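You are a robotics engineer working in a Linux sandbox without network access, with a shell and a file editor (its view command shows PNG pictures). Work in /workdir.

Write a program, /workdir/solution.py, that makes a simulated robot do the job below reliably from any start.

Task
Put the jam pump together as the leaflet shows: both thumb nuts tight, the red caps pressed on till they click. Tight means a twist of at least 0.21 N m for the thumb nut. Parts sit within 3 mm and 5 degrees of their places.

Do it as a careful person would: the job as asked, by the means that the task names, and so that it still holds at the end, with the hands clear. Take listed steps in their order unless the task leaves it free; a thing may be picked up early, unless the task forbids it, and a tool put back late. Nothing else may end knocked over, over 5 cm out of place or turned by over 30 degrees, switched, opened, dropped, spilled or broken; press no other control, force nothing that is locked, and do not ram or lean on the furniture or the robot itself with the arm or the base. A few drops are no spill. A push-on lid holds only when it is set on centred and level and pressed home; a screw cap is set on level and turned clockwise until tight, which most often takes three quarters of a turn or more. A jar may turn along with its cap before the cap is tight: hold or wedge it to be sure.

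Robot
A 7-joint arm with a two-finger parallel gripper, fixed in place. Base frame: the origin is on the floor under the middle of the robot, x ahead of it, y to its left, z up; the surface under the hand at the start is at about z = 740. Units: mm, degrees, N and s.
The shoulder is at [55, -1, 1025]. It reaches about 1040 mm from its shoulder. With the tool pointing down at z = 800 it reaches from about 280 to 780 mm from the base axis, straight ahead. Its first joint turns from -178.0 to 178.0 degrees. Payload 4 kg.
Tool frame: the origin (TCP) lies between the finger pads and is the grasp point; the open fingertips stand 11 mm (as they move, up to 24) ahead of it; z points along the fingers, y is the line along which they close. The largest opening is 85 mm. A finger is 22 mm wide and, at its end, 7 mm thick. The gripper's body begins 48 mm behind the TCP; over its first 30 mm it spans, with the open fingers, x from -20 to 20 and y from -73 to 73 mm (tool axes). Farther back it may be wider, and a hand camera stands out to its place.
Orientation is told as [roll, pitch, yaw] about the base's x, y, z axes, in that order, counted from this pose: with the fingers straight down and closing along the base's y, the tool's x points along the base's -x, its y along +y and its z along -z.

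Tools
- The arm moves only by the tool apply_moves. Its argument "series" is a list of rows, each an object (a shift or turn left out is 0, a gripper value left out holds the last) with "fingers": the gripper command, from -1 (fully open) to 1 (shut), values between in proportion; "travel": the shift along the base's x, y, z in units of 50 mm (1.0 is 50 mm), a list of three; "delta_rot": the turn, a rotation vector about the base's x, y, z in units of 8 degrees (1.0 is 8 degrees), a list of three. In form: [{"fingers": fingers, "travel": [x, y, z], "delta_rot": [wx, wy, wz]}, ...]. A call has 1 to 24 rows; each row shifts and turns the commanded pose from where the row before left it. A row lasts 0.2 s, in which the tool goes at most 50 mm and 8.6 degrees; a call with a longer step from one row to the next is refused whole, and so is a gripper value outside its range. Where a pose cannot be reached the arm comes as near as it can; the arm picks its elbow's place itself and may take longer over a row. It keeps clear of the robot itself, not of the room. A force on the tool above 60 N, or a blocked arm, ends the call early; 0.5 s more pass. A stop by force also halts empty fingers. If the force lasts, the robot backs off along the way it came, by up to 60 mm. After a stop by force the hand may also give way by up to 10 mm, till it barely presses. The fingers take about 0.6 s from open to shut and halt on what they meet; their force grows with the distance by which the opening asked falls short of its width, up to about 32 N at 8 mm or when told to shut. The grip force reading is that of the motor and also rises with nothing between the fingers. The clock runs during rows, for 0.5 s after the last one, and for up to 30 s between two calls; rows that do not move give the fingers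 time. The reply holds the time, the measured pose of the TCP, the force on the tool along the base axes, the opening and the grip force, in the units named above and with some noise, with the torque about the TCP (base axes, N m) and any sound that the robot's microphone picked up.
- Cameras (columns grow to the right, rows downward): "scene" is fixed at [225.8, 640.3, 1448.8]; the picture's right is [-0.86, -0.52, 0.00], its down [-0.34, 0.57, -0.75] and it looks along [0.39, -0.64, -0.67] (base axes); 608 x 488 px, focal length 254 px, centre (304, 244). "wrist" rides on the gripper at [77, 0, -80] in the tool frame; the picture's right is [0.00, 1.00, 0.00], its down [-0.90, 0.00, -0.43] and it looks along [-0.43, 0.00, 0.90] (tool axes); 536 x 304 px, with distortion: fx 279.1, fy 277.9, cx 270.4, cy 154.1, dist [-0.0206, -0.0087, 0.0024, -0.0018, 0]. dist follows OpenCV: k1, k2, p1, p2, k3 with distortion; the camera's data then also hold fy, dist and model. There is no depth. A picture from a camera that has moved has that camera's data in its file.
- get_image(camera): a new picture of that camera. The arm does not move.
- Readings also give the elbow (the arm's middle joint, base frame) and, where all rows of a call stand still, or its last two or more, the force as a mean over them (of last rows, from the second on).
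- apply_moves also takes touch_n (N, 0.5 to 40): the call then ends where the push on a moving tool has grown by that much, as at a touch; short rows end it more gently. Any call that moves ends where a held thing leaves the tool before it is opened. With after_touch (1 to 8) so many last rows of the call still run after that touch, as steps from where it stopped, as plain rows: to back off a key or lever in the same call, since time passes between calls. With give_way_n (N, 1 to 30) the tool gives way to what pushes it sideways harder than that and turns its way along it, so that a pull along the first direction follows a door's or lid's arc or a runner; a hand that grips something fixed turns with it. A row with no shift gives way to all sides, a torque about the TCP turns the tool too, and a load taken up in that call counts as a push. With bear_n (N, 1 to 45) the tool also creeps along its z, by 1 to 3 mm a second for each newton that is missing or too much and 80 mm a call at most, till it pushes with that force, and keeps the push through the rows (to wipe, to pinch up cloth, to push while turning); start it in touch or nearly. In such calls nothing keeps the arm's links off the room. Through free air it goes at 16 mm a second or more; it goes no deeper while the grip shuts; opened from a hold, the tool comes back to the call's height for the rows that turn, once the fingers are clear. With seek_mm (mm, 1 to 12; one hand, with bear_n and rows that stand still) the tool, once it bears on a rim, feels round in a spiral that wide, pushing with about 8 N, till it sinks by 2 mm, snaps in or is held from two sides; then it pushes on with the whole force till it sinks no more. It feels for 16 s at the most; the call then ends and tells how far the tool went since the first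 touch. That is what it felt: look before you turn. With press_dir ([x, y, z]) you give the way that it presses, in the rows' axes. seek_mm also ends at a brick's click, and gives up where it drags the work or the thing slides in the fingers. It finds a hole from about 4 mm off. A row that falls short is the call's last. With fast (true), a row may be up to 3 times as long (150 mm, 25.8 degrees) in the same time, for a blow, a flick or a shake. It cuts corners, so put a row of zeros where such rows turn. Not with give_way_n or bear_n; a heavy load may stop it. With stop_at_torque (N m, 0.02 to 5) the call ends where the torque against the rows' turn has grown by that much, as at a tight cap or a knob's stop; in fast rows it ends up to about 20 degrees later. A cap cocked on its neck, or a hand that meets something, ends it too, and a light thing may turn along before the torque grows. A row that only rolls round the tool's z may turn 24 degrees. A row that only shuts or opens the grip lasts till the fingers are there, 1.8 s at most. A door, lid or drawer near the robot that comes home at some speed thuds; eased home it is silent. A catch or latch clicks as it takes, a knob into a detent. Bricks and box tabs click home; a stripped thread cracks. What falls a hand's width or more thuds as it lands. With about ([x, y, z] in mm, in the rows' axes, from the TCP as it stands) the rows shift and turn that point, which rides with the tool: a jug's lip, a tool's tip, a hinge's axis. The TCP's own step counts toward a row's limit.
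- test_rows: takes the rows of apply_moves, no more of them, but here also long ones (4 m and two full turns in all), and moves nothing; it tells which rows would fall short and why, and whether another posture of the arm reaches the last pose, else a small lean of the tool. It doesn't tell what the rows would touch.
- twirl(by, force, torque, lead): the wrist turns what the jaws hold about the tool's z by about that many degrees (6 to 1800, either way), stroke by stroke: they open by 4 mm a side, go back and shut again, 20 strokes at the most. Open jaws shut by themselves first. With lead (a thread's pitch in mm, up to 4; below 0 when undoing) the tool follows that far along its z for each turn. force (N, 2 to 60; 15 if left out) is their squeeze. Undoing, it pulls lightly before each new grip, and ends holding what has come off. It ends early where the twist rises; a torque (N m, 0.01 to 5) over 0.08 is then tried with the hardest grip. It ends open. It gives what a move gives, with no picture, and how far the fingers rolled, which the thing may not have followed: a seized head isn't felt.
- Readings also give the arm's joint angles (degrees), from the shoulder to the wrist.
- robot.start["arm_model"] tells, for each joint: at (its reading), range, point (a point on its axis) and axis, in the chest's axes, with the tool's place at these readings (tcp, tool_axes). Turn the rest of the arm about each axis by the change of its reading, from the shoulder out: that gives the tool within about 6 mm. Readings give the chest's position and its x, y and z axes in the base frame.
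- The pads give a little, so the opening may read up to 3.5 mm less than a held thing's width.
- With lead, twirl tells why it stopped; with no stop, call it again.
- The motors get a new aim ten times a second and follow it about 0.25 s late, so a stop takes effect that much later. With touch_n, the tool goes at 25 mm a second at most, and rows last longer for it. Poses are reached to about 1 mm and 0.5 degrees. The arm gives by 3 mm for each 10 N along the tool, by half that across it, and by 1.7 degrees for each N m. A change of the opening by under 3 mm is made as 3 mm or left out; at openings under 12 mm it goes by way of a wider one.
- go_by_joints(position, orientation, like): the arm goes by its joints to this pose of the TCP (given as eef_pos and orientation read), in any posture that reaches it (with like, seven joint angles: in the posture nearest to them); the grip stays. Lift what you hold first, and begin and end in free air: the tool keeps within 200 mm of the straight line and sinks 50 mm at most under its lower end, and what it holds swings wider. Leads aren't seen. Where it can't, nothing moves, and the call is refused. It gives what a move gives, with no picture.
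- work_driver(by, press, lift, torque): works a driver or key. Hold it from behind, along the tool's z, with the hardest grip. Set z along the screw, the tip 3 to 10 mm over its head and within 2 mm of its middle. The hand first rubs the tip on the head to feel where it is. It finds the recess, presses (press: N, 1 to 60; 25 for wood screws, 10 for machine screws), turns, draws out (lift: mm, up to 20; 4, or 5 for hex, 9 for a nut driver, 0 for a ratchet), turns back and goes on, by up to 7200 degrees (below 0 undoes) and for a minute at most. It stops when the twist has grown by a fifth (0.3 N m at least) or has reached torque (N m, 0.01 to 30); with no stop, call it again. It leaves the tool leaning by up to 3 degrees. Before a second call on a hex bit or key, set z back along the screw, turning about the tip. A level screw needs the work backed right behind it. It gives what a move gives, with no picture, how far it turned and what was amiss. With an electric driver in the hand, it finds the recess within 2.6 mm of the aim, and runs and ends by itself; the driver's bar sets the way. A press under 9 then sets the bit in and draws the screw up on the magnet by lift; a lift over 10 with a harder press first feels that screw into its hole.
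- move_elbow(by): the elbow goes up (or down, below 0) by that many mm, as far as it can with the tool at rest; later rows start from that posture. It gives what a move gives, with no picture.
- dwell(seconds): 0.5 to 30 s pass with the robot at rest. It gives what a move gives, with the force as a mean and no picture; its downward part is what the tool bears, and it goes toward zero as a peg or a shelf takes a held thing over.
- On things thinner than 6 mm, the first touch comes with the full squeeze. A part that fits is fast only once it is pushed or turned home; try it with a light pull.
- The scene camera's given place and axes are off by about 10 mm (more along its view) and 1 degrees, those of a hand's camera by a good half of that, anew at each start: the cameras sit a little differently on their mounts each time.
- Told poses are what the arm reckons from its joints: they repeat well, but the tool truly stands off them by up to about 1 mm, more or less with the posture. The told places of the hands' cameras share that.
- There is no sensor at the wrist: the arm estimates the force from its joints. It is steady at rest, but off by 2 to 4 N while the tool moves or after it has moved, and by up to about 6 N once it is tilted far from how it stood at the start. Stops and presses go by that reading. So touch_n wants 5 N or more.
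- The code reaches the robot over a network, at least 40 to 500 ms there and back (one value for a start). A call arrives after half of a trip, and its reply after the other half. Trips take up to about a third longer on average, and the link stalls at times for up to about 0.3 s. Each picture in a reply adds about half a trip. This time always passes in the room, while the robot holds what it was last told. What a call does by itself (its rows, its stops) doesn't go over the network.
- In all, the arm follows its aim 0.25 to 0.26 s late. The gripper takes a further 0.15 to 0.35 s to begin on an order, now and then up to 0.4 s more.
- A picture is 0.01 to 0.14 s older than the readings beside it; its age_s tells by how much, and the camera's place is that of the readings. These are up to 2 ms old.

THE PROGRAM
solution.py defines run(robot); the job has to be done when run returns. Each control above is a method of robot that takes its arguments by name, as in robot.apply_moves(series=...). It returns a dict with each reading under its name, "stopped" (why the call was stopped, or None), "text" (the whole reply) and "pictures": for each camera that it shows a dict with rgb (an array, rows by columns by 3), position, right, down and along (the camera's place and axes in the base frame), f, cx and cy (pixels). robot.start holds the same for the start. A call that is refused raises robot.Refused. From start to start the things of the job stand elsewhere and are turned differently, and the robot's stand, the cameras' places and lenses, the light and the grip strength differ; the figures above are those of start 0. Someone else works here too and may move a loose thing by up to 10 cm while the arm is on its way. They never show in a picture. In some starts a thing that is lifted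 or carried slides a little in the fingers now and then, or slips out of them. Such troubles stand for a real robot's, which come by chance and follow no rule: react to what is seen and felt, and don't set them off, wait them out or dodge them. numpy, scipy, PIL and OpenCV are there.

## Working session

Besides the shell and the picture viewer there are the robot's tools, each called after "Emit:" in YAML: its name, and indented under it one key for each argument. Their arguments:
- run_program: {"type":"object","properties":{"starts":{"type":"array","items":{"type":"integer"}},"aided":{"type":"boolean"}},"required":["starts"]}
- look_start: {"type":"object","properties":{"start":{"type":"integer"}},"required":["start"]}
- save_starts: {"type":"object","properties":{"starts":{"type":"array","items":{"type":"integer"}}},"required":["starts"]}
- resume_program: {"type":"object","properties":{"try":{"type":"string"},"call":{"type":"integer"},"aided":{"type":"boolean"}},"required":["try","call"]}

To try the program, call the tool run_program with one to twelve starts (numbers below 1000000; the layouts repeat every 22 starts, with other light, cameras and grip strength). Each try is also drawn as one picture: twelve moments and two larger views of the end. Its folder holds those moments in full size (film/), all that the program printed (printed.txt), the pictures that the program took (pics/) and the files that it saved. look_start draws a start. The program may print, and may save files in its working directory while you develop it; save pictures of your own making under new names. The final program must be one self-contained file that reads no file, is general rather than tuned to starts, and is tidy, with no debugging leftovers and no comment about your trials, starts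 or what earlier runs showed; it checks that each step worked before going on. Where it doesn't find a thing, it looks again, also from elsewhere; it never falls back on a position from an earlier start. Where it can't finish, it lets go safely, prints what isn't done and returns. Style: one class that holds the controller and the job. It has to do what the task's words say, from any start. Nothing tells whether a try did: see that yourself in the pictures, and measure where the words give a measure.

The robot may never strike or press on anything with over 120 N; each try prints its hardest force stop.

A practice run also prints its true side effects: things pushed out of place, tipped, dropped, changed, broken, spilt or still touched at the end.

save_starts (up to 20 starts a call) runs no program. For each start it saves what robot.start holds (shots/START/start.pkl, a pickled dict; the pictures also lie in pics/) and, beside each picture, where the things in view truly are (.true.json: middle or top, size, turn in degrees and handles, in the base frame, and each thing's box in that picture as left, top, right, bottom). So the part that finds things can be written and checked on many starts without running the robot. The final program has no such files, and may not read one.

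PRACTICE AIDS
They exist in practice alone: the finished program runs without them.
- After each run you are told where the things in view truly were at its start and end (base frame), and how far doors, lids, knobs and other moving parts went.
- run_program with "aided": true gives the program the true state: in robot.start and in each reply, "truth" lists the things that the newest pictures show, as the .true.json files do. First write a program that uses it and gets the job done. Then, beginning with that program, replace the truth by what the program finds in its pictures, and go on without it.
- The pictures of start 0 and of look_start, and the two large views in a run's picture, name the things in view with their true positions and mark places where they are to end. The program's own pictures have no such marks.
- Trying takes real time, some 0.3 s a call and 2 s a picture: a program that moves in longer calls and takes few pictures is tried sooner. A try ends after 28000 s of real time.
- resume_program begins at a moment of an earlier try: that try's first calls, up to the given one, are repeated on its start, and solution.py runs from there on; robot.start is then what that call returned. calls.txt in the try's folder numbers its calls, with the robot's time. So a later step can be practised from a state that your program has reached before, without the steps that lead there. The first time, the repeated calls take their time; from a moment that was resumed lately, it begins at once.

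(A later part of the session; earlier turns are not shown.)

```bash
cd /workdir; cat src/30_image.py
```

```text
# ---------------------------------------------------------------- things and pictures

def new_thing(kind, T, shape=None):
    shape = shape or SHAPES[kind]
    height = max(p.z1 for p in shape)
    return SimpleNamespace(kind=kind, T=T, shape=shape, height=height, radius=bounding_radius(shape),
                           span=np.hypot(height, 2 * max(p.hx for p in shape)), fitted=False, level=True, grip=None)


def middle_of(thing):
    return to_world(thing.T, Z * thing.height / 2)


def bottom_of(part):
    return to_world(part.T, hull_of(part.kind))[:, 2].min()


def top_of(thing):
    return thing.T[2, 3] + max(thing.T[2, 2], 0) * thing.height + norm(thing.T[2, :2]) * thing.radius


def camera_pose(picture):
    axes = np.column_stack([picture["right"], picture["down"], picture["along"]])
    return pose(picture["position"], Rotation.from_matrix(axes).as_matrix())


def new_view(picture, T):
    """A picture freed of its distortion, with the camera's pose T."""
    f, c = np.array([picture["f"], picture.get("fy", picture["f"])]), np.array([picture["cx"], picture["cy"]])
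    rgb = np.asarray(picture["rgb"], np.float32)
    if "dist" in picture:
        K = np.array([[f[0], 0, c[0]], [0, f[1], c[1]], [0, 0, 1]])
        maps = cv2.initUndistortRectifyMap(K, np.array(picture["dist"]), None, K, rgb.shape[1::-1], cv2.CV_32FC1)
        rgb = np.clip(cv2.remap(rgb, *maps, cv2.INTER_CUBIC, borderMode=cv2.BORDER_REPLICATE), 0, 255)
    return SimpleNamespace(rgb=rgb, T=T, f=f, c=c, size=np.array(rgb.shape[1::-1]), fingers=None, cache={})


def project(view, points):
    q = to_local(view.T, points)
    return q[..., :2] / np.maximum(q[..., 2:], 1.0) * view.f + view.c


def rays_of(view, pixels):
    flat = (np.asarray(pixels, float) - view.c) / view.f
    return unit(np.concatenate([flat, np.ones(flat.shape[:-1] + (1,))], -1) @ view.T[:3, :3].T)


def on_level(view, pixels, z):
    """Where the rays through pixels meet the level z."""
    rays, eye = rays_of(view, pixels), view.T[:3, 3]
    return eye + rays * (z - eye[2]) / np.minimum(rays[..., 2:], -0.05)


def colour_mask(view, colour):
    """Where a picture that is balanced on the table has this colour."""
    if colour not in view.cache:
        rgb = cv2.GaussianBlur(view.rgb, (0, 0), 0.7) + 4
        chroma = -np.diff(np.log(rgb), axis=2)
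        if colour == "black":
            mask = (rgb.mean(2) < 0.5 * np.percentile(rgb, 65)) & (norm(chroma, axis=2) < 0.27)
        else:
            hue, spread = HUES[colour]
            mask = (np.abs(wrap(heading(chroma) - hue)) < spread) & (norm(chroma, axis=2) > 0.24)
        view.cache[colour] = mask.astype(np.uint8)
    return view.cache[colour]


def table_balance(rgb):
    """Gains that turn the table, which fills most of the picture, into a middle grey."""
    pixels = np.asarray(rgb, np.float32).reshape(-1, 3)
    low, high = np.percentile(pixels.sum(1), (45, 90))
    return 150 / np.maximum(np.median(pixels[(pixels.sum(1) >= low) & (pixels.sum(1) <= high)], 0), 1)


def patches(view, mask, z, least=12):
    """For each patch of a mask, seen as lying on the level z: its middle, length, width, heading and area."""
    found = []
    for contour in cv2.findContours(mask, cv2.RETR_EXTERNAL, cv2.CHAIN_APPROX_NONE)[0]:
        if cv2.contourArea(contour) >= least:
            flat = on_level(view, contour[:, 0], z)[:, :2].astype(np.float32)
            middle, (a, b), way = cv2.minAreaRect(flat)
            found.append(SimpleNamespace(middle=np.r_[middle, z], length=max(a, b), width=min(a, b),
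                                         heading=way + 90 * (b > a), area=cv2.contourArea(flat)))
    return found


def grown(image, pixels):
    return cv2.dilate(image, cv2.getStructuringElement(cv2.MORPH_ELLIPSE, (2 * pixels + 1,) * 2))


def thin_edges(view):
    """The picture's edges, one pixel wide, as cosine and sine of twice the angle of their normals."""
    if "edges" not in view.cache:
        tone = np.log(cv2.GaussianBlur(view.rgb, (0, 0), 0.8) + 25)
        gx, gy = cv2.Scharr(tone, -1, 1, 0) / 32, cv2.Scharr(tone, -1, 0, 1) / 32
        doubled = np.dstack([(gx * gx - gy * gy).sum(2), 2 * (gx * gy).sum(2)])
        strength, way = np.sqrt(norm(doubled, axis=2)), np.radians(heading(doubled)) / 2
        rows, columns = np.indices(strength.shape, np.float32)
        beside = [cv2.remap(strength, columns + s * np.cos(way), rows + s * np.sin(way), cv2.INTER_LINEAR)
                  for s in (-1, 1, -3, 3)]
        relief = strength - np.minimum(beside[2], beside[3]) - np.median(strength)
        weight = np.clip((relief - 0.006) / 0.025, 0, 1) * (strength >= np.maximum(beside[0], beside[1]))
        view.cache["edges"] = (unit(doubled) * weight[..., None]).astype(np.float32)
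    return view.cache["edges"]


def spread_edges(edges, blur):
    field = cv2.GaussianBlur(edges, (0, 0), blur) * np.float32(2.7 * blur)
    return field / np.maximum(norm(field, axis=2, keepdims=True), 1)


def render(view, things, table):
    """For each pixel: its ray, how far it gets, and the index of the thing that it meets (-1: the table)."""
    eye, rays = view.T[:3, 3], rays_of(view, np.dstack(np.meshgrid(*map(np.arange, view.size))))
    depth = (table - eye[2]) / np.minimum(rays[..., 2], -0.05)
    owner = np.full(depth.shape, -1)
    for index, thing in enumerate(things):
        for p in thing.shape:
            corners = product((p.x - p.hx, p.x + p.hx), (p.y - (p.hy or p.hx), p.y + (p.hy or p.hx)), (p.z0, p.z1))
            pixels = project(view, to_world(thing.T, list(corners)))
            (left, top), (right, bottom) = np.clip([pixels.min(0), pixels.max(0) + 2], 0, view.size).astype(int)
            window = np.s_[top:bottom, left:right]
            hit = cast([p], to_local(thing.T, eye), rays[window].reshape(-1, 3) @ thing.T[:3, :3])
            hit = hit.reshape(depth[window].shape)
            owner[window][hit < depth[window]] = index
            depth[window] = np.minimum(depth[window], hit)
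    return rays, depth, owner


def own_edges(view, thing, step):
    """The edges that a thing does not hide itself: points, pixels, outward normals in the picture and kinds."""
    eye = to_local(thing.T, view.T[:3, 3])
    edges = outline(thing.shape, eye, step)
    sight = edges[:, :3] - eye
    edges = edges[cast(thing.shape, eye, unit(sight)) > norm(sight, axis=1) - 0.8]
    points = to_world(thing.T, edges[:, :3])
    pixels = project(view, points)
    along, outward = (project(view, points + 0.1 * edges[:, k:k + 3] @ thing.T[:3, :3].T) - pixels for k in (3, 6))
    normals = unit(along)[:, ::-1] * (1, -1)
    normals[(normals * outward).sum(1) < 0] *= -1
    return points, pixels, normals, edges[:, 9].astype(int)


def in_sight(view, points, others):
    """Which points lie in the picture, hidden neither by the fingers nor by other things."""
    eye, pixels = view.T[:3, 3], project(view, points)
    seen = ((pixels > 4) & (pixels < view.size - 5)).all(1)
    rays, distance = unit(points - eye), norm(points - eye, axis=1)
    for other in (view.fingers, *others):
        near = seen & (norm(np.cross(other.T[:3, 3] - eye, rays), axis=1) < other.radius)
        if near.any():
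            seen[near] = cast(other.shape, to_local(other.T, eye), rays[near] @ other.T[:3, :3]) > distance[near] - 3
    return seen


def match_edges(view, thing, others, reach):
    """Looks, up to reach pixels to both sides of each visible edge of a thing, for the edge in the picture.

    Gives the points, their offsets and weights, and by how many pixels a shift of a point moves its edge.
    """
    step = 3 * norm(view.T[:3, 3] - middle_of(thing)) / view.f[0]
    edges = own_edges(view, thing, step)
    seen = in_sight(view, edges[0], [other for other in others if other is not thing])
    points, pixels, normals, kinds = (column[seen] for column in edges)
    if not seen.any():
        return points, np.zeros(0), np.zeros(0), points
    across = np.arange(-reach - 1.5, reach + 1.6, 0.5)
    lines = (pixels[:, None] + across[:, None] * normals[:, None]).astype(np.float32)
    along = (normals[:, None, ::-1] * (1, -1)).astype(np.float32)
    profile = sum(cv2.remap(view.rgb, lines + s * along, None, cv2.INTER_CUBIC, borderMode=cv2.BORDER_REPLICATE)
                  for s in (-1, 0, 1)) / 3
    rise, across = profile[:, 4:] - profile[:, :-4], across[3:-3]
    slope = norm(rise, axis=2)
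    if thing.kind == "cylinder":
        slope[(rise.sum(2) > 0) & np.isin(kinds, (RIM, MOUTH))[:, None]] = 0  # its end is a bright ring
    peaks = slope[:, 1:-1] * (slope[:, 1:-1] >= slope[:, 2:]) * (slope[:, 1:-1] > slope[:, :-2])
    best = (np.sqrt(peaks) * np.exp(-0.5 * (across / reach) ** 2)).argmax(1)
    before, peak, after = (slope[np.arange(len(best)), best + k] for k in range(3))
    weights = np.clip((peak - 8) / 30, 0, 1) * (peaks.max(1) > 0) * EDGE_WEIGHTS[kinds]
    offsets = (across[best] + 0.25 * (before - after) / np.minimum(before - 2 * peak + after, -1e-3)) * (weights > 0)
    q, scaled = to_local(view.T, points), normals * view.f
    gains = np.c_[scaled, -(scaled * q[:, :2]).sum(1) / q[:, 2]] / q[:, 2:] @ view.T[:3, :3].T
    return points, offsets, weights / (1 + (offsets / (0.35 * reach)) ** 2), gains


def freedom(shifts=(), turns=()):
    """Ways in which a fit may move a thing: vectors as long as the likely shift (mm) or turn (degrees)."""
    return np.array([np.r_[s, 0, 0, 0] for s in shifts] + [np.r_[0, 0, 0, np.radians(t)] for t in turns]).T


ON_LEVEL = freedom((20 * X, 20 * Y), (10 * Z,))
FREE = freedom(20 * np.eye(3), 20 * np.eye(3))


def fit(thing, views, others, ways, reaches=(4, 2.5, 1.5, 1.5), pivot=None):
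    """Moves a thing, in the given ways about a pivot, until its edges lie on those in the pictures."""
    frame = pose(middle_of(thing) if pivot is None else pivot)
    start, amounts = inv(frame) @ thing.T, np.zeros(ways.shape[1])
    for reach in reaches:
        centre = frame[:3, 3] + (ways @ amounts)[:3]
        stiffness, pull = np.eye(len(amounts)), -amounts
        for view in views:
            points, offsets, weights, gains = match_edges(view, thing, others, reach)
            J = np.c_[gains, np.cross(points - centre, gains)] @ ways
            stiffness, pull = stiffness + J.T @ (J * weights[:, None]), pull + J.T @ (weights * offsets)
        amounts = amounts + np.linalg.solve(stiffness, pull)
        thing.T = nudged(frame, ways @ amounts) @ start


def evidence(view, kind, known, table):
    """What a picture says about where a thing of this kind may be, once the known things are taken out."""
    rays, depth, owner = render(view, [*known, view.fingers], table)
    eye = view.T[:3, 3]
    explained = np.isin(owner, [len(known)] + [i for i, t in enumerate(known) if t.kind in (kind, "leaflet")])
    explained = explained.astype(np.uint8)
    coloured = colour_mask(view, COLOURS[kind]) * (1 - grown(explained, 2)) if kind in COLOURS else None
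    for thing in known if coloured is None else ():
        points, pixels, _, _ = own_edges(view, thing, 1.5 * norm(eye - middle_of(thing)) / view.f[0])
        columns, rows = np.clip(np.round(pixels), 0, view.size - 1).astype(int).T
        seen = grown(depth, 1)[rows, columns] > norm(points - eye, axis=1) - 4
        explained[rows[seen], columns[seen]] = 1
    likely = np.ones_like(explained) if coloured is None else grown(coloured, 3)
    edges = thin_edges(view) * (likely * (1 - 0.8 * grown(explained, 1)))[..., None].astype(np.float32)
    cue = norm(edges, axis=2) > 0.7 if coloured is None else grown(1 - coloured, 2) == 0
    depth[[0, -1]], depth[:, [0, -1]] = 0, 0
    cue &= depth > 0
    return SimpleNamespace(view=view, depth=depth, doubt=0.6 - 0.35 * likely, cues=eye + rays[cue] * depth[cue, None],
                           rough=spread_edges(edges, 2.0), sharp=spread_edges(edges, 0.9))


def support(thing, evidences, shifts=np.zeros((1, 3)), sharp=True):
    """For each shift of a thing: how well the pictures bear out its edges; clutter gives about 0."""
    step = max(thing.radius / (25 if sharp else 12), 2 if sharp else 3)
    score, shown = np.zeros((2, len(shifts)))
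    for e in evidences:
        points, _, normals, kinds = own_edges(e.view, thing, step)
        q = to_local(e.view.T, points).astype(np.float32) + (shifts @ e.view.T[:3, :3]).astype(np.float32)[:, None]
        columns, rows = (np.clip(q[..., k] / np.maximum(q[..., 2], 1) * e.view.f[k] + e.view.c[k] + 0.5,
                                 0, e.view.size[k] - 1).astype(int) for k in (0, 1))
        seen = e.depth[rows, columns] > np.sqrt(np.einsum("ijk,ijk->ij", q, q)) - 5
        doubled = np.c_[normals[:, 0] ** 2 - normals[:, 1] ** 2, 2 * normals[:, 0] * normals[:, 1]]
        agreement = np.einsum("ijk,jk->ij", (e.sharp if sharp else e.rough)[rows, columns], doubled)
        score += ((agreement - e.doubt[rows, columns]) * seen) @ EDGE_WEIGHTS[kinds] * step / (3.5 * thing.span)
        shown += seen.mean(1)
    return (score - 0.08) / (shown + 0.4)


def is_round(thing):
    return thing.shape[0].hy is None


def attitudes(kind):
    """The ways in which a part can stand, lie and lean, as three lists."""
    def around(tilts, step, span=360, axis=Y):
        return [turn(Z, way) @ turn(axis, tilt) for tilt in tilts for way in np.arange(0, span, step)]

    if SHAPES[kind][0].hy is not None:
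        step = 360 / SHAPES[kind][0].hx
        return around([0], step, 180), around([90], step, 180, X), around((5, 11, 20), step)
    if kind == "cylinder":
        return around([0], 360), around([90], 10, 180), around((14, 30, 45, 60, 75), 15)
    if kind == "piston":
        return around([0], 360), around([96], 8), around((8, 18, 30, 45, 60, 80, 110), 10)
    return around([0], 360), around([180], 360) + around([90], 20), around((22, 45, 68, 112, 135, 158), 30)


def crowds(points, radius, most):
    """The middles of the groups of points that cover most ground."""
    points = points[np.unique(np.round(points[:, :2] / 3), axis=0, return_index=True)[1]]
    middles = []
    while len(points) and len(middles) < most:
        counts = KDTree(points[:, :2]).query_ball_point(points[::3, :2], 0.8 * radius, return_length=True)
        if counts.max() < 5:
            break
        near = norm(points[:, :2] - points[3 * counts.argmax(), :2], axis=1) < radius
        middles.append(points[near].mean(0))
        points = points[~near]
    return middles


def overlap(part, other):
    """Whether two fits of the same kind are so close that they must be one part."""
    return distance_to(part.shape, to_local(part.T, np.r_[middle_of(other)[:2], middle_of(part)[2]])) < 6


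def nearest(evidences, place, reach=20):
    """The few pictures that show a place best."""
    showing = [e for e in evidences if in_sight(e.view, place + grid(reach, 0.7 * reach), []).mean() > 0.4]
    return sorted(showing, key=lambda e: norm(e.view.T[:3, 3] - place))[:4]


def guesses(kind, turns, place, reach, evidences, under):
    """For each turn: where, within reach of a place, a part that rests on the relief is borne out best."""
    evidences = nearest(evidences, place, reach)
    shifts = grid(reach, norm(evidences[0].view.T[:3, 3] - place) / 90) if evidences else None
    for R in turns if evidences else ():
        part = new_thing(kind, pose(R=R))
        part.T[:3, 3] = place - middle_of(part)
        hull = to_world(part.T, hull_of(kind))
        hull = hull[hull[:, 2] < place[2] + part.height / 4]
        hull -= 2.5 * unit((hull - place) * (1, 1, 0))
        resting = shifts + (under(hull, shifts) - hull[:, 2]).max(1, keepdims=True) * Z
        quality = support(part, evidences, resting, sharp=False)
        part.T, part.quality = shifted(part.T, resting[quality.argmax()]), quality.max()
        yield part


def refined(guess, evidences, known, floors):
    """A guess fitted freely, and fitted as resting level on each floor, which gets the benefit of the doubt."""
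    evidences = nearest(evidences, middle_of(guess))
    bottom = bottom_of(guess)
    lifts = {0} | {round(floor - bottom, 1) for floor in floors if abs(floor - bottom) < 10} if floors else set()
    for lift in (None, *lifts):
        part = new_thing(guess.kind, shifted(guess.T, Z * (lift or 0)))
        part.level = lift is not None
        fit(part, [e.view for e in evidences], known, ON_LEVEL if part.level else FREE)
        part.quality = support(part, evidences)[0] + 0.06 * part.level
        yield part
```

```bash
cd /workdir; cat src/40_motion.py src/50_survey.py
```

```text
class JamPumpJob:
    """The controller and the job. A RuntimeError stands for a step that did not work."""

    def __init__(self, robot):
        self.robot = robot
        self.note(robot.start)
        self.aim = self.tool.copy()
        self.opening = WIDEST
        model = robot.start["arm_model"]
        points = np.array(model["point"]) + robot.start["chest position"]
        self.shoulder = np.r_[points[0, :2], points[1, 2]]
        self.upper_arm, self.forearm = norm(points[3] - points[1]), norm(points[5] - points[3])
        self.hand_length = norm(self.tool[:3, 3] - points[5])
        self.told_mount = inv(self.tool) @ camera_pose(robot.start["pictures"]["wrist"])
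        self.mount = self.told_mount.copy()
        self.table = 740.0
        self.balance = None
        self.things = []
        self.held = None
        self.station = self.body = self.rack = None

    # ------------------------------------------------------------ the robot

    def note(self, reply):
        self.reply = reply
        R = Rotation.from_euler("xyz", reply["orientation"], degrees=True).as_matrix() @ FINGERS_DOWN
        self.tool = pose(reply["eef_pos"], R)
        self.gap = reply["finger_gap"]
        self.force = np.array(reply.get("mean force", reply["force"]), float)

    def command(self, control, **arguments):
        try:
            reply = getattr(self.robot, control)(**arguments)
        except self.robot.Refused as refusal:
            raise RuntimeError(f"{control} was refused: {refusal}") from refusal
        if "eef_pos" in reply:
            self.note(reply)
        return reply

    def follow(self, poses, rest=0, **options):
        """Runs through the poses, one a row, then rests for some rows. Tells whether it got to the end."""
        poses = list(poses)
        poses += [poses[-1] if poses else self.aim] * rest
        fingers = float(np.clip(1 - 2 * self.opening / WIDEST, -1, 1))
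        for first in range(0, len(poses), 24):
            rows, last = [], self.aim
            for T in poses[first:first + 24]:
                rows.append({"fingers": fingers, "travel": ((T[:3, 3] - last[:3, 3]) / 50).round(6).tolist(),
                             "delta_rot": (rotvec(T[:3, :3] @ last[:3, :3].T) / 8).round(6).tolist()})
                last = T
            reply = self.command("apply_moves", series=rows, **options)
            ended = bool(reply["stopped"]) or "out of reach" in reply["text"]
            self.aim = self.tool.copy() if ended or "bear_n" in options else last
            if ended:
                return False
        return True

    def move(self, goal, mm=45.0, rest=0, **options):
        return self.follow(between(self.aim, goal, mm, 8.0), rest, **options)

    def set_opening(self, opening):
        self.opening = opening
        self.follow([], rest=1)

    def settle(self, goal, point=(0, 0, 0), mm=0.3, degrees=0.5, tries=4):
        """Corrects the aim until a point that rides with the tool is, seen from above, where the goal has it."""
        for _ in range(tries):
            miss = to_world(goal, point) - to_world(self.tool, point)
            twist = rotvec(goal[:3, :3] @ self.tool[:3, :3].T)
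            if norm(miss[:2]) < mm and abs(twist[2]) < degrees and norm(twist) < 0.6:
                return
            twist = np.radians(twist * (0.8 if norm(twist[:2]) > 0.45 else Z * 0.8))
            shift = 0.8 * miss - np.cross(twist, self.tool[:3, :3] @ point)
            self.move(nudged(self.aim, np.r_[shift, twist]))

    # ------------------------------------------------------------ reach and room

    def posture(self, poses):
        """Joint angles, elbow and wrist for tool poses (n, 4, 4), with the elbow straight up."""
        R = poses[:, :3, :3]
        wrist = poses[:, :3, 3] - R[:, :, 2] * self.hand_length
        arm, a, b = wrist - self.shoulder, self.upper_arm, self.forearm
        q1 = np.arctan2(arm[:, 1], arm[:, 0])
        q4 = np.arccos(np.clip(((arm ** 2).sum(1) - a * a - b * b) / (2 * a * b), -1, 1))
        q2 = np.arctan2(norm(arm[:, :2], axis=1), arm[:, 2]) - np.arctan2(b * np.sin(q4), a + b * np.cos(q4))
        M = Rotation.from_euler("ZY", np.c_[q1, q2 + q4]).inv().as_matrix() @ R * (-1, -1, 1)
        joints = np.c_[q1, q2, 0 * q1, q4, -np.arctan2(M[:, 1, 2], M[:, 0, 2]),
                       np.arccos(np.clip(M[:, 2, 2], -1, 1)), -np.arctan2(M[:, 2, 1], -M[:, 2, 0])]
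        elbow = self.shoulder + a * np.c_[np.sin(q2) * np.cos(q1), np.sin(q2) * np.sin(q1), np.cos(q2)]
        return np.degrees(joints), elbow, wrist

    def reachable(self, poses):
        q = self.posture(np.array(poses))[0]
        return ((q > (-165, -60, -1, 14, -105, 10, -158)) & (q < (165, 120, 1, 141, 105, 113, 158))).all(1)

    def clearance(self, centres, radii=0.0, ignore=(), table=True):
        """The room around spheres in the base frame, counted up to 60 mm."""
        room = np.minimum(centres[..., 2] - self.table - radii, 60) if table else np.full(centres.shape[:-1], 60.0)
        radii = np.broadcast_to(radii, room.shape)
        for thing in self.things:
            if thing is self.held or any(thing is other for other in ignore):
                continue
            near = norm(centres - thing.T[:3, 3], axis=-1) - radii < thing.radius + 60
            near &= centres[..., 2] - radii < top_of(thing) + 60
            if near.any():
                distance = distance_to(thing.shape, to_local(thing.T, centres[near])) - radii[near]
                room[near] = np.minimum(room[near], distance)
        return room

    def hand_room(self, poses, gap, ignore=(), table=True):
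        """The least room around hand and forearm at each pose. All but the fingers keep 5 mm more."""
        poses, spheres = np.array(poses), hand_spheres(gap)
        centres = spheres[:, :3] @ poses[:, :3, :3].transpose(0, 2, 1) + poses[:, None, :3, 3]
        _, elbow, wrist = self.posture(poses)
        forearm = wrist[:, None] + np.array([0.2, 0.4, 0.7])[:, None] * (elbow - wrist)[:, None]
        radii = np.r_[spheres[:, 3] + 5 * (spheres[:, 3] > 15), 58, 58, 58]
        return self.clearance(np.concatenate([centres, forearm], 1), radii, ignore, table).min(1)

    def part_room(self, thing, poses, ignore=(), table=True):
        """The least room around a part at each of its poses."""
        poses = np.array(poses)
        points = hull_of(thing.kind) @ poses[:, :3, :3].transpose(0, 2, 1) + poses[:, None, :3, 3]
        return self.clearance(points, 0.0, (thing, *ignore), table).min(1)

    def swing(self, start, goal):
        """Poses from start to goal round the shoulder, with the wrist rolling the way that its range allows."""
        def split(T):
            arm = T[:3, 3] - self.shoulder
            local = turn(Z, -heading(arm)) @ T[:3, :3]
            lean = turn_between(-Z, local[:, 2])
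            return np.r_[heading(arm), norm(arm[:2]), T[2, 3], heading((lean.T @ local)[:, 0]), rotvec(lean)]

        def join(s):
            R = Rotation.from_rotvec(s[4:], degrees=True).as_matrix() @ turn(Z, s[3] + 180) @ FINGERS_DOWN
            return pose(np.r_[self.shoulder[:2], s[2]] + turn(Z, s[0]) @ X * s[1], turn(Z, s[0]) @ R)

        a, b = split(start), split(goal)
        rough = [join(a + (b - a) * k) for k in np.linspace(0, 1, 7)]
        pace = max(max(norm(B[:3, 3] - A[:3, 3]) / 47, norm(rotvec(B[:3, :3] @ A[:3, :3].T)) / 8.1)
                   for A, B in zip(rough, rough[1:]))
        n = max(1, int(np.ceil(6 * pace)))
        return [join(a + (b - a) * (i + 1) / n) for i in range(n)]

    def raised(self, T, height):
        """The pose lifted to at least this height, and drawn in as far as the arm's length then asks."""
        T = shifted(T, Z * max(0.0, height - T[2, 3]))
        arm = T[:3, 3] - T[:3, 2] * self.hand_length - self.shoulder
        span = np.sqrt(max((self.upper_arm + self.forearm - 5) ** 2 - arm[2] ** 2, 0))
        return shifted(T, -unit(arm * (1, 1, 0)) * max(0.0, norm(arm[:2]) - span))

    def travel(self, goal):
        """Goes to the goal through free air: up as far as needed, across and down."""
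        def room_at(poses):
            room = self.hand_room(poses, max(self.gap, self.opening))
            if self.held:
                room = np.minimum(room, self.part_room(self.held, np.array(poses) @ self.held.grip))
            return room

        wanted = min(18.0, room_at([self.aim, goal]).min() - 1)
        best, most = None, -np.inf
        low = min(self.aim[2, 3], goal[2, 3])
        for height in np.arange(low, max(low, self.table + 400) + 1, 25):
            up, over = self.raised(self.aim, height), self.raised(goal, height)
            across = self.swing(up, over)
            path = [*between(self.aim, up, 45, 8), up] if up[2, 3] > self.aim[2, 3] else []
            path += across + ([over] if over[2, 3] > goal[2, 3] else []) + between(over, goal, 45, 8)
            fine = [T for A, B in zip([self.aim] + path, path) for T in between(A, B, 16, 4.5)]
            from_ends = [min(norm(T[:2, 3] - E[:2, 3]) for E in (self.aim, goal)) for T in fine]
            spare = (room_at(fine) - np.minimum(wanted + 0.4 * np.array(from_ends), 22)).min()
            if spare > most:
                best, most = path, spare
            if spare >= 0:
                break
        if most < -14:
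            raise RuntimeError("there is no free way for the hand")
        path = [T for A, B in zip([self.aim] + best, best) for T in between(A, B, 49.5, 8.5)]
        if not self.follow(path):
            raise RuntimeError(f"the arm stopped on its way: {self.reply['stopped'] or 'out of reach'}")

    def straighten_elbow(self):
        """Brings the elbow back on top, where the planning expects it."""
        goal = self.raised(self.aim, self.table + 300)
        self.travel(goal)
        self.go_by_joints(goal)

    def go_by_joints(self, goal):
        angles = Rotation.from_matrix(goal[:3, :3] @ FINGERS_DOWN).as_euler("xyz", degrees=True)
        self.command("go_by_joints", position=goal[:3, 3].tolist(), orientation=angles.tolist(),
                     like=self.posture(goal[None])[0][0].tolist())
        self.aim = goal if norm(self.tool[:3, 3] - goal[:3, 3]) < 2 else self.tool.copy()

    def effort(self, poses):
        """About how many seconds it takes to get to each pose."""
        now = self.posture(self.aim[None])[0]
        return (np.abs(self.posture(np.array(poses))[0] - now) / (25, 25, 25, 40, 40, 40, 40)).max(1)

    def viewpoint(self, target, distance, side=0.0, lean=0.0):
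        """A tool pose that shows the target from about this distance, side (a heading) and lean from above."""
        poses, costs = [], []
        wish = turn(Z, side) @ turn(Y, lean) @ Z
        inward = unit((self.shoulder - target) * (1, 1, 0))
        for pull, scale, inset in product((0, 0.2, 0.45, 0.8), (1, 1.25, 1.6), (10, 21)):
            back = unit(wish + pull * (inward + 0.5 * Z))
            base = turn_between(-Z, -back) @ FINGERS_DOWN @ turn(Y, inset)
            for R in Rotation.from_rotvec(np.outer(np.arange(0, 360, 15), back), degrees=True).as_matrix() @ base:
                poses.append(pose(target + back * distance * scale - R @ self.mount[:3, 3], R))
                costs.append(12 * pull + 8 * (scale - 1) + 0.3 * (inset < 15) + 4 * (1 + R[2, 2]))
        poses = np.array(poses)
        costs = costs + 0.6 * self.effort(poses) + np.abs(self.posture(poses)[0][:, 6]) / 200
        usable = self.reachable(poses)
        poses = poses[usable][np.argsort(costs[usable])]
        for first in range(0, len(poses), 24):
            free = self.hand_room(poses[first:first + 24], max(self.gap, self.opening)) > 18
            if free.any():
                return poses[first + free.argmax()]
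        raise RuntimeError("a place cannot be looked at")

    # ------------------------------------------------------------ looking

    def look(self):
        """Takes a picture with the hand camera."""
        picture = self.command("get_image", camera="wrist")["pictures"]["wrist"]
        self.tool = pose(self.tool[:3, 3], camera_pose(picture)[:3, :3] @ self.told_mount[:3, :3].T)
        view = new_view(picture, self.tool @ self.mount)
        self.balance = table_balance(view.rgb) if self.balance is None else self.balance
        view.rgb *= self.balance
        view.fingers = new_thing("fingers", self.tool.copy(), finger_shape(self.gap))
        return view

    def look_at(self, target, distance, side=0.0, lean=0.0):
        self.travel(self.viewpoint(np.asarray(target, float), distance, side, lean))
        return self.look()

    def find_station(self):
        """Finds the blue seat plate; its frame, with y away from the robot, tells where the kit is."""
        picture = self.robot.start["pictures"]["scene"]
        scene = new_view(picture, camera_pose(picture))
        scene.rgb *= table_balance(scene.rgb)
        blue = sorted(patches(scene, colour_mask(scene, "blue"), self.table + 24, 5), key=lambda p: -p.area)
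        arms = [p.middle - self.shoulder for p in blue if 30 < p.width < 110 and p.length < 300]
        hints = [heading(arm) for arm in arms if 350 < norm(arm[:2]) < 850][:1]
        for bearing in hints + [heading(self.tool[:3, 3] - self.shoulder), 0, -45, -90, 45, 90]:
            R = turn(Z, bearing) @ turn(Y, -30) @ turn(Z, 180) @ FINGERS_DOWN
            self.go_by_joints(pose(np.r_[self.shoulder[:2], self.table + 360] + turn(Z, bearing) @ X * 480, R))
            self.set_opening(0)
            self.balance = None
            view = self.look()
            for patch in patches(view, colour_mask(view, "blue"), self.table + 24):
                if 210 < patch.length < 250 and 42 < patch.width < 70:
                    R = turn(Z, patch.heading)
                    R = R if R[:, 1] @ (patch.middle - self.shoulder) > 0 else turn(Z, 180) @ R
                    self.station = pose(np.r_[patch.middle[:2], self.table], R)
                    return view
        raise RuntimeError("the pump kit was not found")

    def calibrate(self, things, views, reaches):
        """Fits the camera's mount, the table's height and the places of things on it to the pictures."""
        spread = np.r_[6, 6, 6, np.radians((0.7, 0.7, 0.7)), 2, np.tile((20, 20, 0.2), len(things))]
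        for reach in reaches:
            stiffness, pull = np.diag(spread ** -2.0), np.zeros(len(spread))
            for view, (i, thing) in product(views, enumerate(things)):
                points, offsets, weights, gains = match_edges(view, thing, self.things, reach)
                J, own = np.zeros((len(points), len(spread))), gains @ view.T[:3, :3]
                J[:, :7] = np.c_[-own, -np.cross(to_local(view.T, points), own), gains[:, 2]]
                J[:, 7 + 3 * i:10 + 3 * i] = np.c_[gains[:, :2], np.cross(points - thing.T[:3, 3], gains)[:, 2]]
                stiffness, pull = stiffness + J.T @ (J * weights[:, None]), pull + J.T @ (weights * offsets)
            step = np.linalg.solve(stiffness, pull)
            self.mount, self.table = self.mount @ nudged(np.eye(4), step[:6]), self.table + step[6]
            for thing, (x, y, spin) in zip(things, step[7:].reshape(-1, 3)):
                thing.T = nudged(thing.T, np.array([x, y, step[6], 0, 0, spin]))
            for view in views:
                view.T = view.fingers.T @ self.mount

    def find_fixture(self, kind, views, near, reach, R=np.eye(3)):
        """Finds a thing that stands on the table about in line with the kit, within reach of a place in it."""
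        evidences = [evidence(view, kind, self.things, self.table) for view in views]
        shifts, found = grid(reach, 5), []
        for spin in np.arange(-21, 22, 3):
            thing = new_thing(kind, self.station @ pose((*near, 0), turn(Z, spin) @ R))
            quality = support(thing, evidences, shifts, sharp=False)
            thing.T, thing.quality = shifted(thing.T, shifts[quality.argmax()]), quality.max()
            found.append(thing)
        thing = max(found, key=lambda t: t.quality)
        fit(thing, views, self.things, ON_LEVEL)
        self.things.append(thing)
        return thing

    def read_kit(self, views):
        seat = new_thing("seat plate", self.station @ pose(Z * 14))
        self.things = [seat]
        self.calibrate([seat], views, (9, 7, 5, 4, 3, 2))
        self.station = pose(np.r_[seat.T[:2, 3], self.table], seat.T[:3, :3])
        self.body = self.find_fixture("body", views[::2], (0, -100), 90)
        self.station = self.body.T @ pose(Y * 100)
        self.rack = self.find_fixture("rack", views[::2], (-250, -60), 130)
        self.calibrate([seat, self.rack, self.body], views, (3, 2, 1.5, 1.5))
        self.station = self.body.T @ pose(Y * 100)
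        self.find_fixture("mat", views[:4], (250, -60), 130)
        self.find_fixture("rest", views[::2], (0, 45), 90)
        self.find_fixture("leaflet", views, (0, 155), 110, turn(X, 64))

    def relief(self, known):
        """A function that gives the height of the known things, or of the table, under shifted points."""
        top = SimpleNamespace(T=self.station @ pose(Z * 1e5, FINGERS_DOWN), f=np.full(2, 5e4),
                              c=np.array([320, 260]), size=np.array([640, 520]))
        rays, depth, _ = render(top, known, self.table)
        heights = top.T[2, 3] + rays[..., 2] * depth

        def under(points, shifts):
            cells = [np.round(project(top, at)).astype(int) @ (1, top.size[0]) for at in (points, points[0] + shifts)]
            return heights.take(cells[0] - cells[0][0] + cells[1][:, None], mode="clip")
        return under

    def search(self, kind, views, wanted, known, near=None, reach=None):
        """Looks in the pictures for parts of a kind, everywhere or near a place. Gives the best ones first."""
        evidences = [evidence(view, kind, known, self.table) for view in views]
        under, span = self.relief(known), new_thing(kind, None).span
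        if near is None:
            cues = np.vstack([e.cues for e in evidences])
            cues = cues[(np.abs(to_local(self.station, cues) - (0, -90, 0)) < (470, 340, 200)).all(1)]
            places = crowds(cues, 0.45 * span + 6, 6 + 2 * wanted if kind in COLOURS else int(4000 / span))
        else:
            places = [near]
        reach, found = reach or 0.35 * span + 14, []
        for stage, turns in enumerate(attitudes(kind)):
            pool = [g for place in places for g in guesses(kind, turns, place, reach, evidences, under)]
            floors = (self.table, self.table + BOARD) if stage < 2 else ()
            for _ in range(wanted + 2 if near is None else 1):
                if pool:
                    first = max(pool, key=lambda g: g.quality)
                    group = sorted((g for g in pool if overlap(g, first)), key=lambda g: -g.quality)
                    pool = [g for g in pool if not overlap(g, first)]
                    found += [part for guess in group[:4] for part in refined(guess, evidences, known, floors)]
            found.sort(key=lambda part: -part.quality)
            found = [part for i, part in enumerate(found) if not any(overlap(part, other) for other in found[:i])]
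            clear = [part for part in found if part.quality > CLEARLY[kind]]
            if near is None and len(clear) >= wanted:
                break
            if near is None and stage == 1:
                places = [middle_of(part) for part in found[len(clear):wanted + 4]]
        return found
```

```bash
cd /workdir; cat dev/build.sh dev/harness.py dev/j_survey.py dev/off.py dev/ed.py dev/par.sh dev/sel.sh dev/hist.py
```

```text
#!/bin/bash
cd /workdir
if [ -z "$1" ]; then cat src/*.py > solution.py; else cat src/*.py dev/harness.py dev/$1.py > solution.py; fi
python3 -m py_compile solution.py && wc -l solution.py


# ======== dev harness
import pickle, time, signal, os, traceback
np.set_printoptions(suppress=True, precision=2, linewidth=200)
import copyreg; copyreg.pickle(Prism, lambda p:(tuple,(tuple(p),)))
class Watchdog(BaseException): pass
class Dev(JamPumpJob):
    MAXCALLS=1500; MAXSIM=2200; MAXREAL=2400; VERB=False
    def __init__(s,robot):
        s.ncall=0; s.npic=0; s.t0=time.time(); s.sim0=robot.start['t']; s.treal={}
        s.logf=open('log.txt','w')
        super().__init__(robot)
        pickle.dump(robot.start,open('start.pkl','wb'))
    def log(s,*a):
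        print(f'[{s.ncall} {s.reply["t"]:.0f}s p{s.npic}]',*a,file=s.logf,flush=True)
    def command(s,control,**k):
        s.ncall+=1
        if s.ncall>s.MAXCALLS or s.reply['t']-s.sim0>s.MAXSIM or time.time()-s.t0>s.MAXREAL: raise Watchdog()
        t=time.time(); r=super().command(control,**k); s.treal[control]=s.treal.get(control,0)+time.time()-t
        if control=='get_image':
            P=r['pictures'][k['camera']]
            pickle.dump(dict(P,p=s.tool[:3,3].copy(),R=s.tool[:3,:3].copy(),gap=s.gap,truth=r.get('truth'),call=s.ncall,reply={a:b for a,b in s.reply.items() if a not in('pictures','truth')},
               state={a:b for a,b in vars(s).items() if a in('things','held','station','body','rack','mount','told_mount','table','balance','aim','opening')}),open(f'p{s.npic:03d}.pkl','wb')); s.npic+=1
            s.log('  . pic')
        else:
            ex={a:b for a,b in r.items() if a not in('t','eef_pos','orientation','force','ft_torque','finger_gap','gripper_force','stopped','text','pictures','truth','elbow','chest position','chest axes','arm_model','joint angles','mean force',"joints allow a turn about the tool's z of")}
            s.log('  .',control[:5],len(k.get('series',[])),{a:b for a,b in k.items() if a not in('series','position','orientation','like')} or '',r['eef_pos'],r['orientation'],'F',s.force,'T',r['ft_torque'],'gap',r['finger_gap'],r['gripper_force'],'q3',r['joint angles'][2],'q7',r['joint angles'][6],str(ex).replace("the force on the tool changed by as much as was asked; the commanded pose now lies on the row's line, as far along as the tool got",'TOUCH') if ex else '')
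        return r
def alarm(*a): raise Watchdog()
def run(robot):
    job=Job(robot)
    try:
        signal.signal(signal.SIGALRM,alarm); signal.alarm(job.MAXREAL+30)
    except Exception as e: print('no alarm',e)
    try: job.run()
    except Watchdog: print('WATCHDOG')
    except Exception: job.log(traceback.format_exc()); print(traceback.format_exc()[-150:])
    print('real',round(time.time()-job.t0),'cpu',round(time.process_time()),'pics',job.npic,{a:round(b) for a,b in job.treal.items()},time.strftime('%H:%M:%S',time.gmtime(job.t0)))
class Job(Dev):
    MAXCALLS=60; MAXSIM=150; MAXREAL=200
    def run(s):
        s.find_station(); S=s.station; h=heading(S[:3,0])
        s.things=[new_thing('leaflet',S@pose((0,150,0),turn(X,50))),new_thing('x',S,[box(1000,600,0,140)])]
        for u,v,z,tilt in ((280,0,400,27),(260,-210,400,17),(0,-230,400,15),(-260,-210,400,17),(-280,20,400,27)):
            eye=to_world(S,(u,v,z)); 
            R=S[:3,:3]@turn(Z,90)@turn(Y,-tilt)@turn(Z,180)@FINGERS_DOWN
            T=s.raised(pose(eye-R@s.mount[:3,3],R),0)
            s.log(s.posture(T[None])[0],s.reachable([T]))
            s.travel(T); s.look()
        for (u,v),d,side,lean in (((-80,-30),300,180,25),((0,-30),280,90,15),((30,-30),300,0,25)):
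            s.look_at(to_world(S,(u,v,30)),d,h+side,lean)
# offline helpers: load saved pictures into a job without robot
import glob,pickle,sys,time,re
exec(''.join(open(f).read() for f in sorted(glob.glob('/workdir/src/*.py'))))
np.set_printoptions(suppress=True,precision=2,linewidth=200)
class NoRobot:
    class Refused(Exception): pass
def rundir(n): return glob.glob(f'/workdir/runs/00[89]_start{n}')[0] if isinstance(n,int) else '/workdir/runs/'+n
def job_for(n):
    r=NoRobot(); r.start=pickle.load(open(rundir(n)+'/start.pkl','rb')); j=JamPumpJob(r); j.dir=rundir(n); return j
def getview(j,i,state=False):
    d=pickle.load(open(f'{j.dir}/p{i:03d}.pkl','rb'))
    if state:
        for k,v in d['state'].items(): setattr(j,k,v)
        for t in j.things: t.shape=[Prism(*p) for p in t.shape]
    j.robot.get_image=lambda camera:dict(pictures=dict(wrist=d)); j.note(d['reply']); v=j.look(); v.truth=d['truth']; return v
def overlay(v,things,sc=2,step=3,col=(255,0,255),crop=None):
    im=cv2.resize(np.clip(v.rgb,0,255).astype(np.uint8)[:,:,::-1],None,fx=sc,fy=sc,interpolation=cv2.INTER_CUBIC).copy()
    for th in things:
        P,px,_=own_edges(v,th,step*norm(v.T[:3,3]-middle_of(th))/280)
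        for p in px[in_sight(v,P,[o for o in things if o is not th])]: cv2.circle(im,tuple(int(round(x)) for x in (p+.5)*sc-.5),1 if sc>1.9 else 0,col,-1)
    if crop is not None:
        c=(project(v,crop[0])*sc).astype(int); im=cv2.getRectSubPix(im,(crop[1],crop[1]),(float(c[0]),float(c[1])))
    return im
def mont(ims,cols,out='/tmp/a.png'):
    ims=list(ims)
    while len(ims)%cols: ims.append(ims[0]*0)
    cv2.imwrite(out,np.vstack([np.hstack(ims[i:i+cols]) for i in range(0,len(ims),cols)]))
def label(im,t): cv2.putText(im,str(t),(3,14),0,0.5,(0,255,255),1); return im
TRUE={}
for l in open('/workdir/dev/list.txt'):
    if l.startswith('=='): cur=TRUE.setdefault(int(l.split()[1]),[])
    else:
        m=re.match(r'\s+([a-z ]+) (\[.*?\]) (\[.*?\]) (\S+) (\S+)',l)
        if m: cur.append((m[1],np.array(eval(m[2])),float(m[4]),float(m[5])))
def kit(n):
    j=job_for(n)
    for k,v in pickle.load(open('/tmp/kit.pkl','rb'))[n].items(): setattr(j,k,v)
    for t in j.things: t.shape=[Prism(*p) for p in t.shape]
    return j,[getview(j,i) for i in range(9)]
TRUE=pickle.load(open('/workdir/dev/true.pkl','rb'))
def others(j,V):
    j.things+=j.search('clamp plate',V,1,list(j.things),to_world([t for t in j.things if t.kind=='rest'][0].T,(0,44,19)),20)[:1]
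    j.things+=[new_thing('piston',j.rack.T@pose((x,66,6))) for x in CUPS]
    for kind,cnt in (('yoke bar',1),('check valve',3),('rod cap',3),('thumb nut',2)): j.things+=j.search(kind,V,cnt,list(j.things))[:cnt]
def sub(f,a,b,n=1):
    f='/workdir/src/'+f if '/' not in f else f
    s=open(f).read(); assert s.count(a)>=1,(f,a); assert n==0 or s.count(a)==n,(f,a,s.count(a)); open(f,'w').write(s.replace(a,b))
def redef(f,name,new):
    import re
    f='/workdir/src/'+f; s=open(f).read(); m=re.search(r'^( *)def '+name+r'\(',s,re.M); ind=m[1]
    e=re.search(r'\n\n+(?= {0,%d}\S)'%len(ind),s[m.start():]); end=m.start()+e.start() if e else len(s.rstrip('\n'))
    if new.strip(): s=s[:m.start()]+new.strip('\n')+s[end:]
    else: s=s[:m.start()]+s[end:].lstrip('\n')
    open(f,'w').write(s)
#!/bin/bash
export OMP_NUM_THREADS=1 OPENBLAS_NUM_THREADS=1
timeout 570 python3 -u $1 "$2" > /tmp/o1 2>&1 & timeout 570 python3 -u $1 "$3" > /tmp/o2 2>&1; wait; cat /tmp/o1 /tmp/o2
#!/bin/bash
# sel.sh run from to
awk -v a=$2 -v b=$3 '/^\[/{n=substr($1,2)+0} {if(n>=a&&n<=b) print}' /workdir/runs/$1/log.txt | grep -v ' pic$' | sed "s/q3.*q7 [-0-9.]*//; s/'stops so far[^N]*N',\? \?//; s/{}//" | cut -c1-${4:-260}; echo
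import pickle,sys,glob,numpy as np
seen=set()
for i,f in enumerate(sorted(glob.glob(f'/workdir/runs/{sys.argv[1]}/p[0-9]*.pkl'))):
    d=pickle.load(open(f,'rb'))
    for t in d['truth'] or []:
        k=(t['name'],tuple(t['centre']),t['tilt'])
        if k not in seen:
            seen.add(k)
            if (i>0 or len(sys.argv)>2) and (len(sys.argv)<3 or any(a in t['name'] for a in sys.argv[2:])): print(f[-8:-4],d['call'],t['name'],t['centre'],t['yaw'],t['tilt'],t['size'] if len(sys.argv)>2 else '',{a:b for a,b in t.items() if a not in('name','centre','yaw','tilt','size','foot_top_z')} or '')
```

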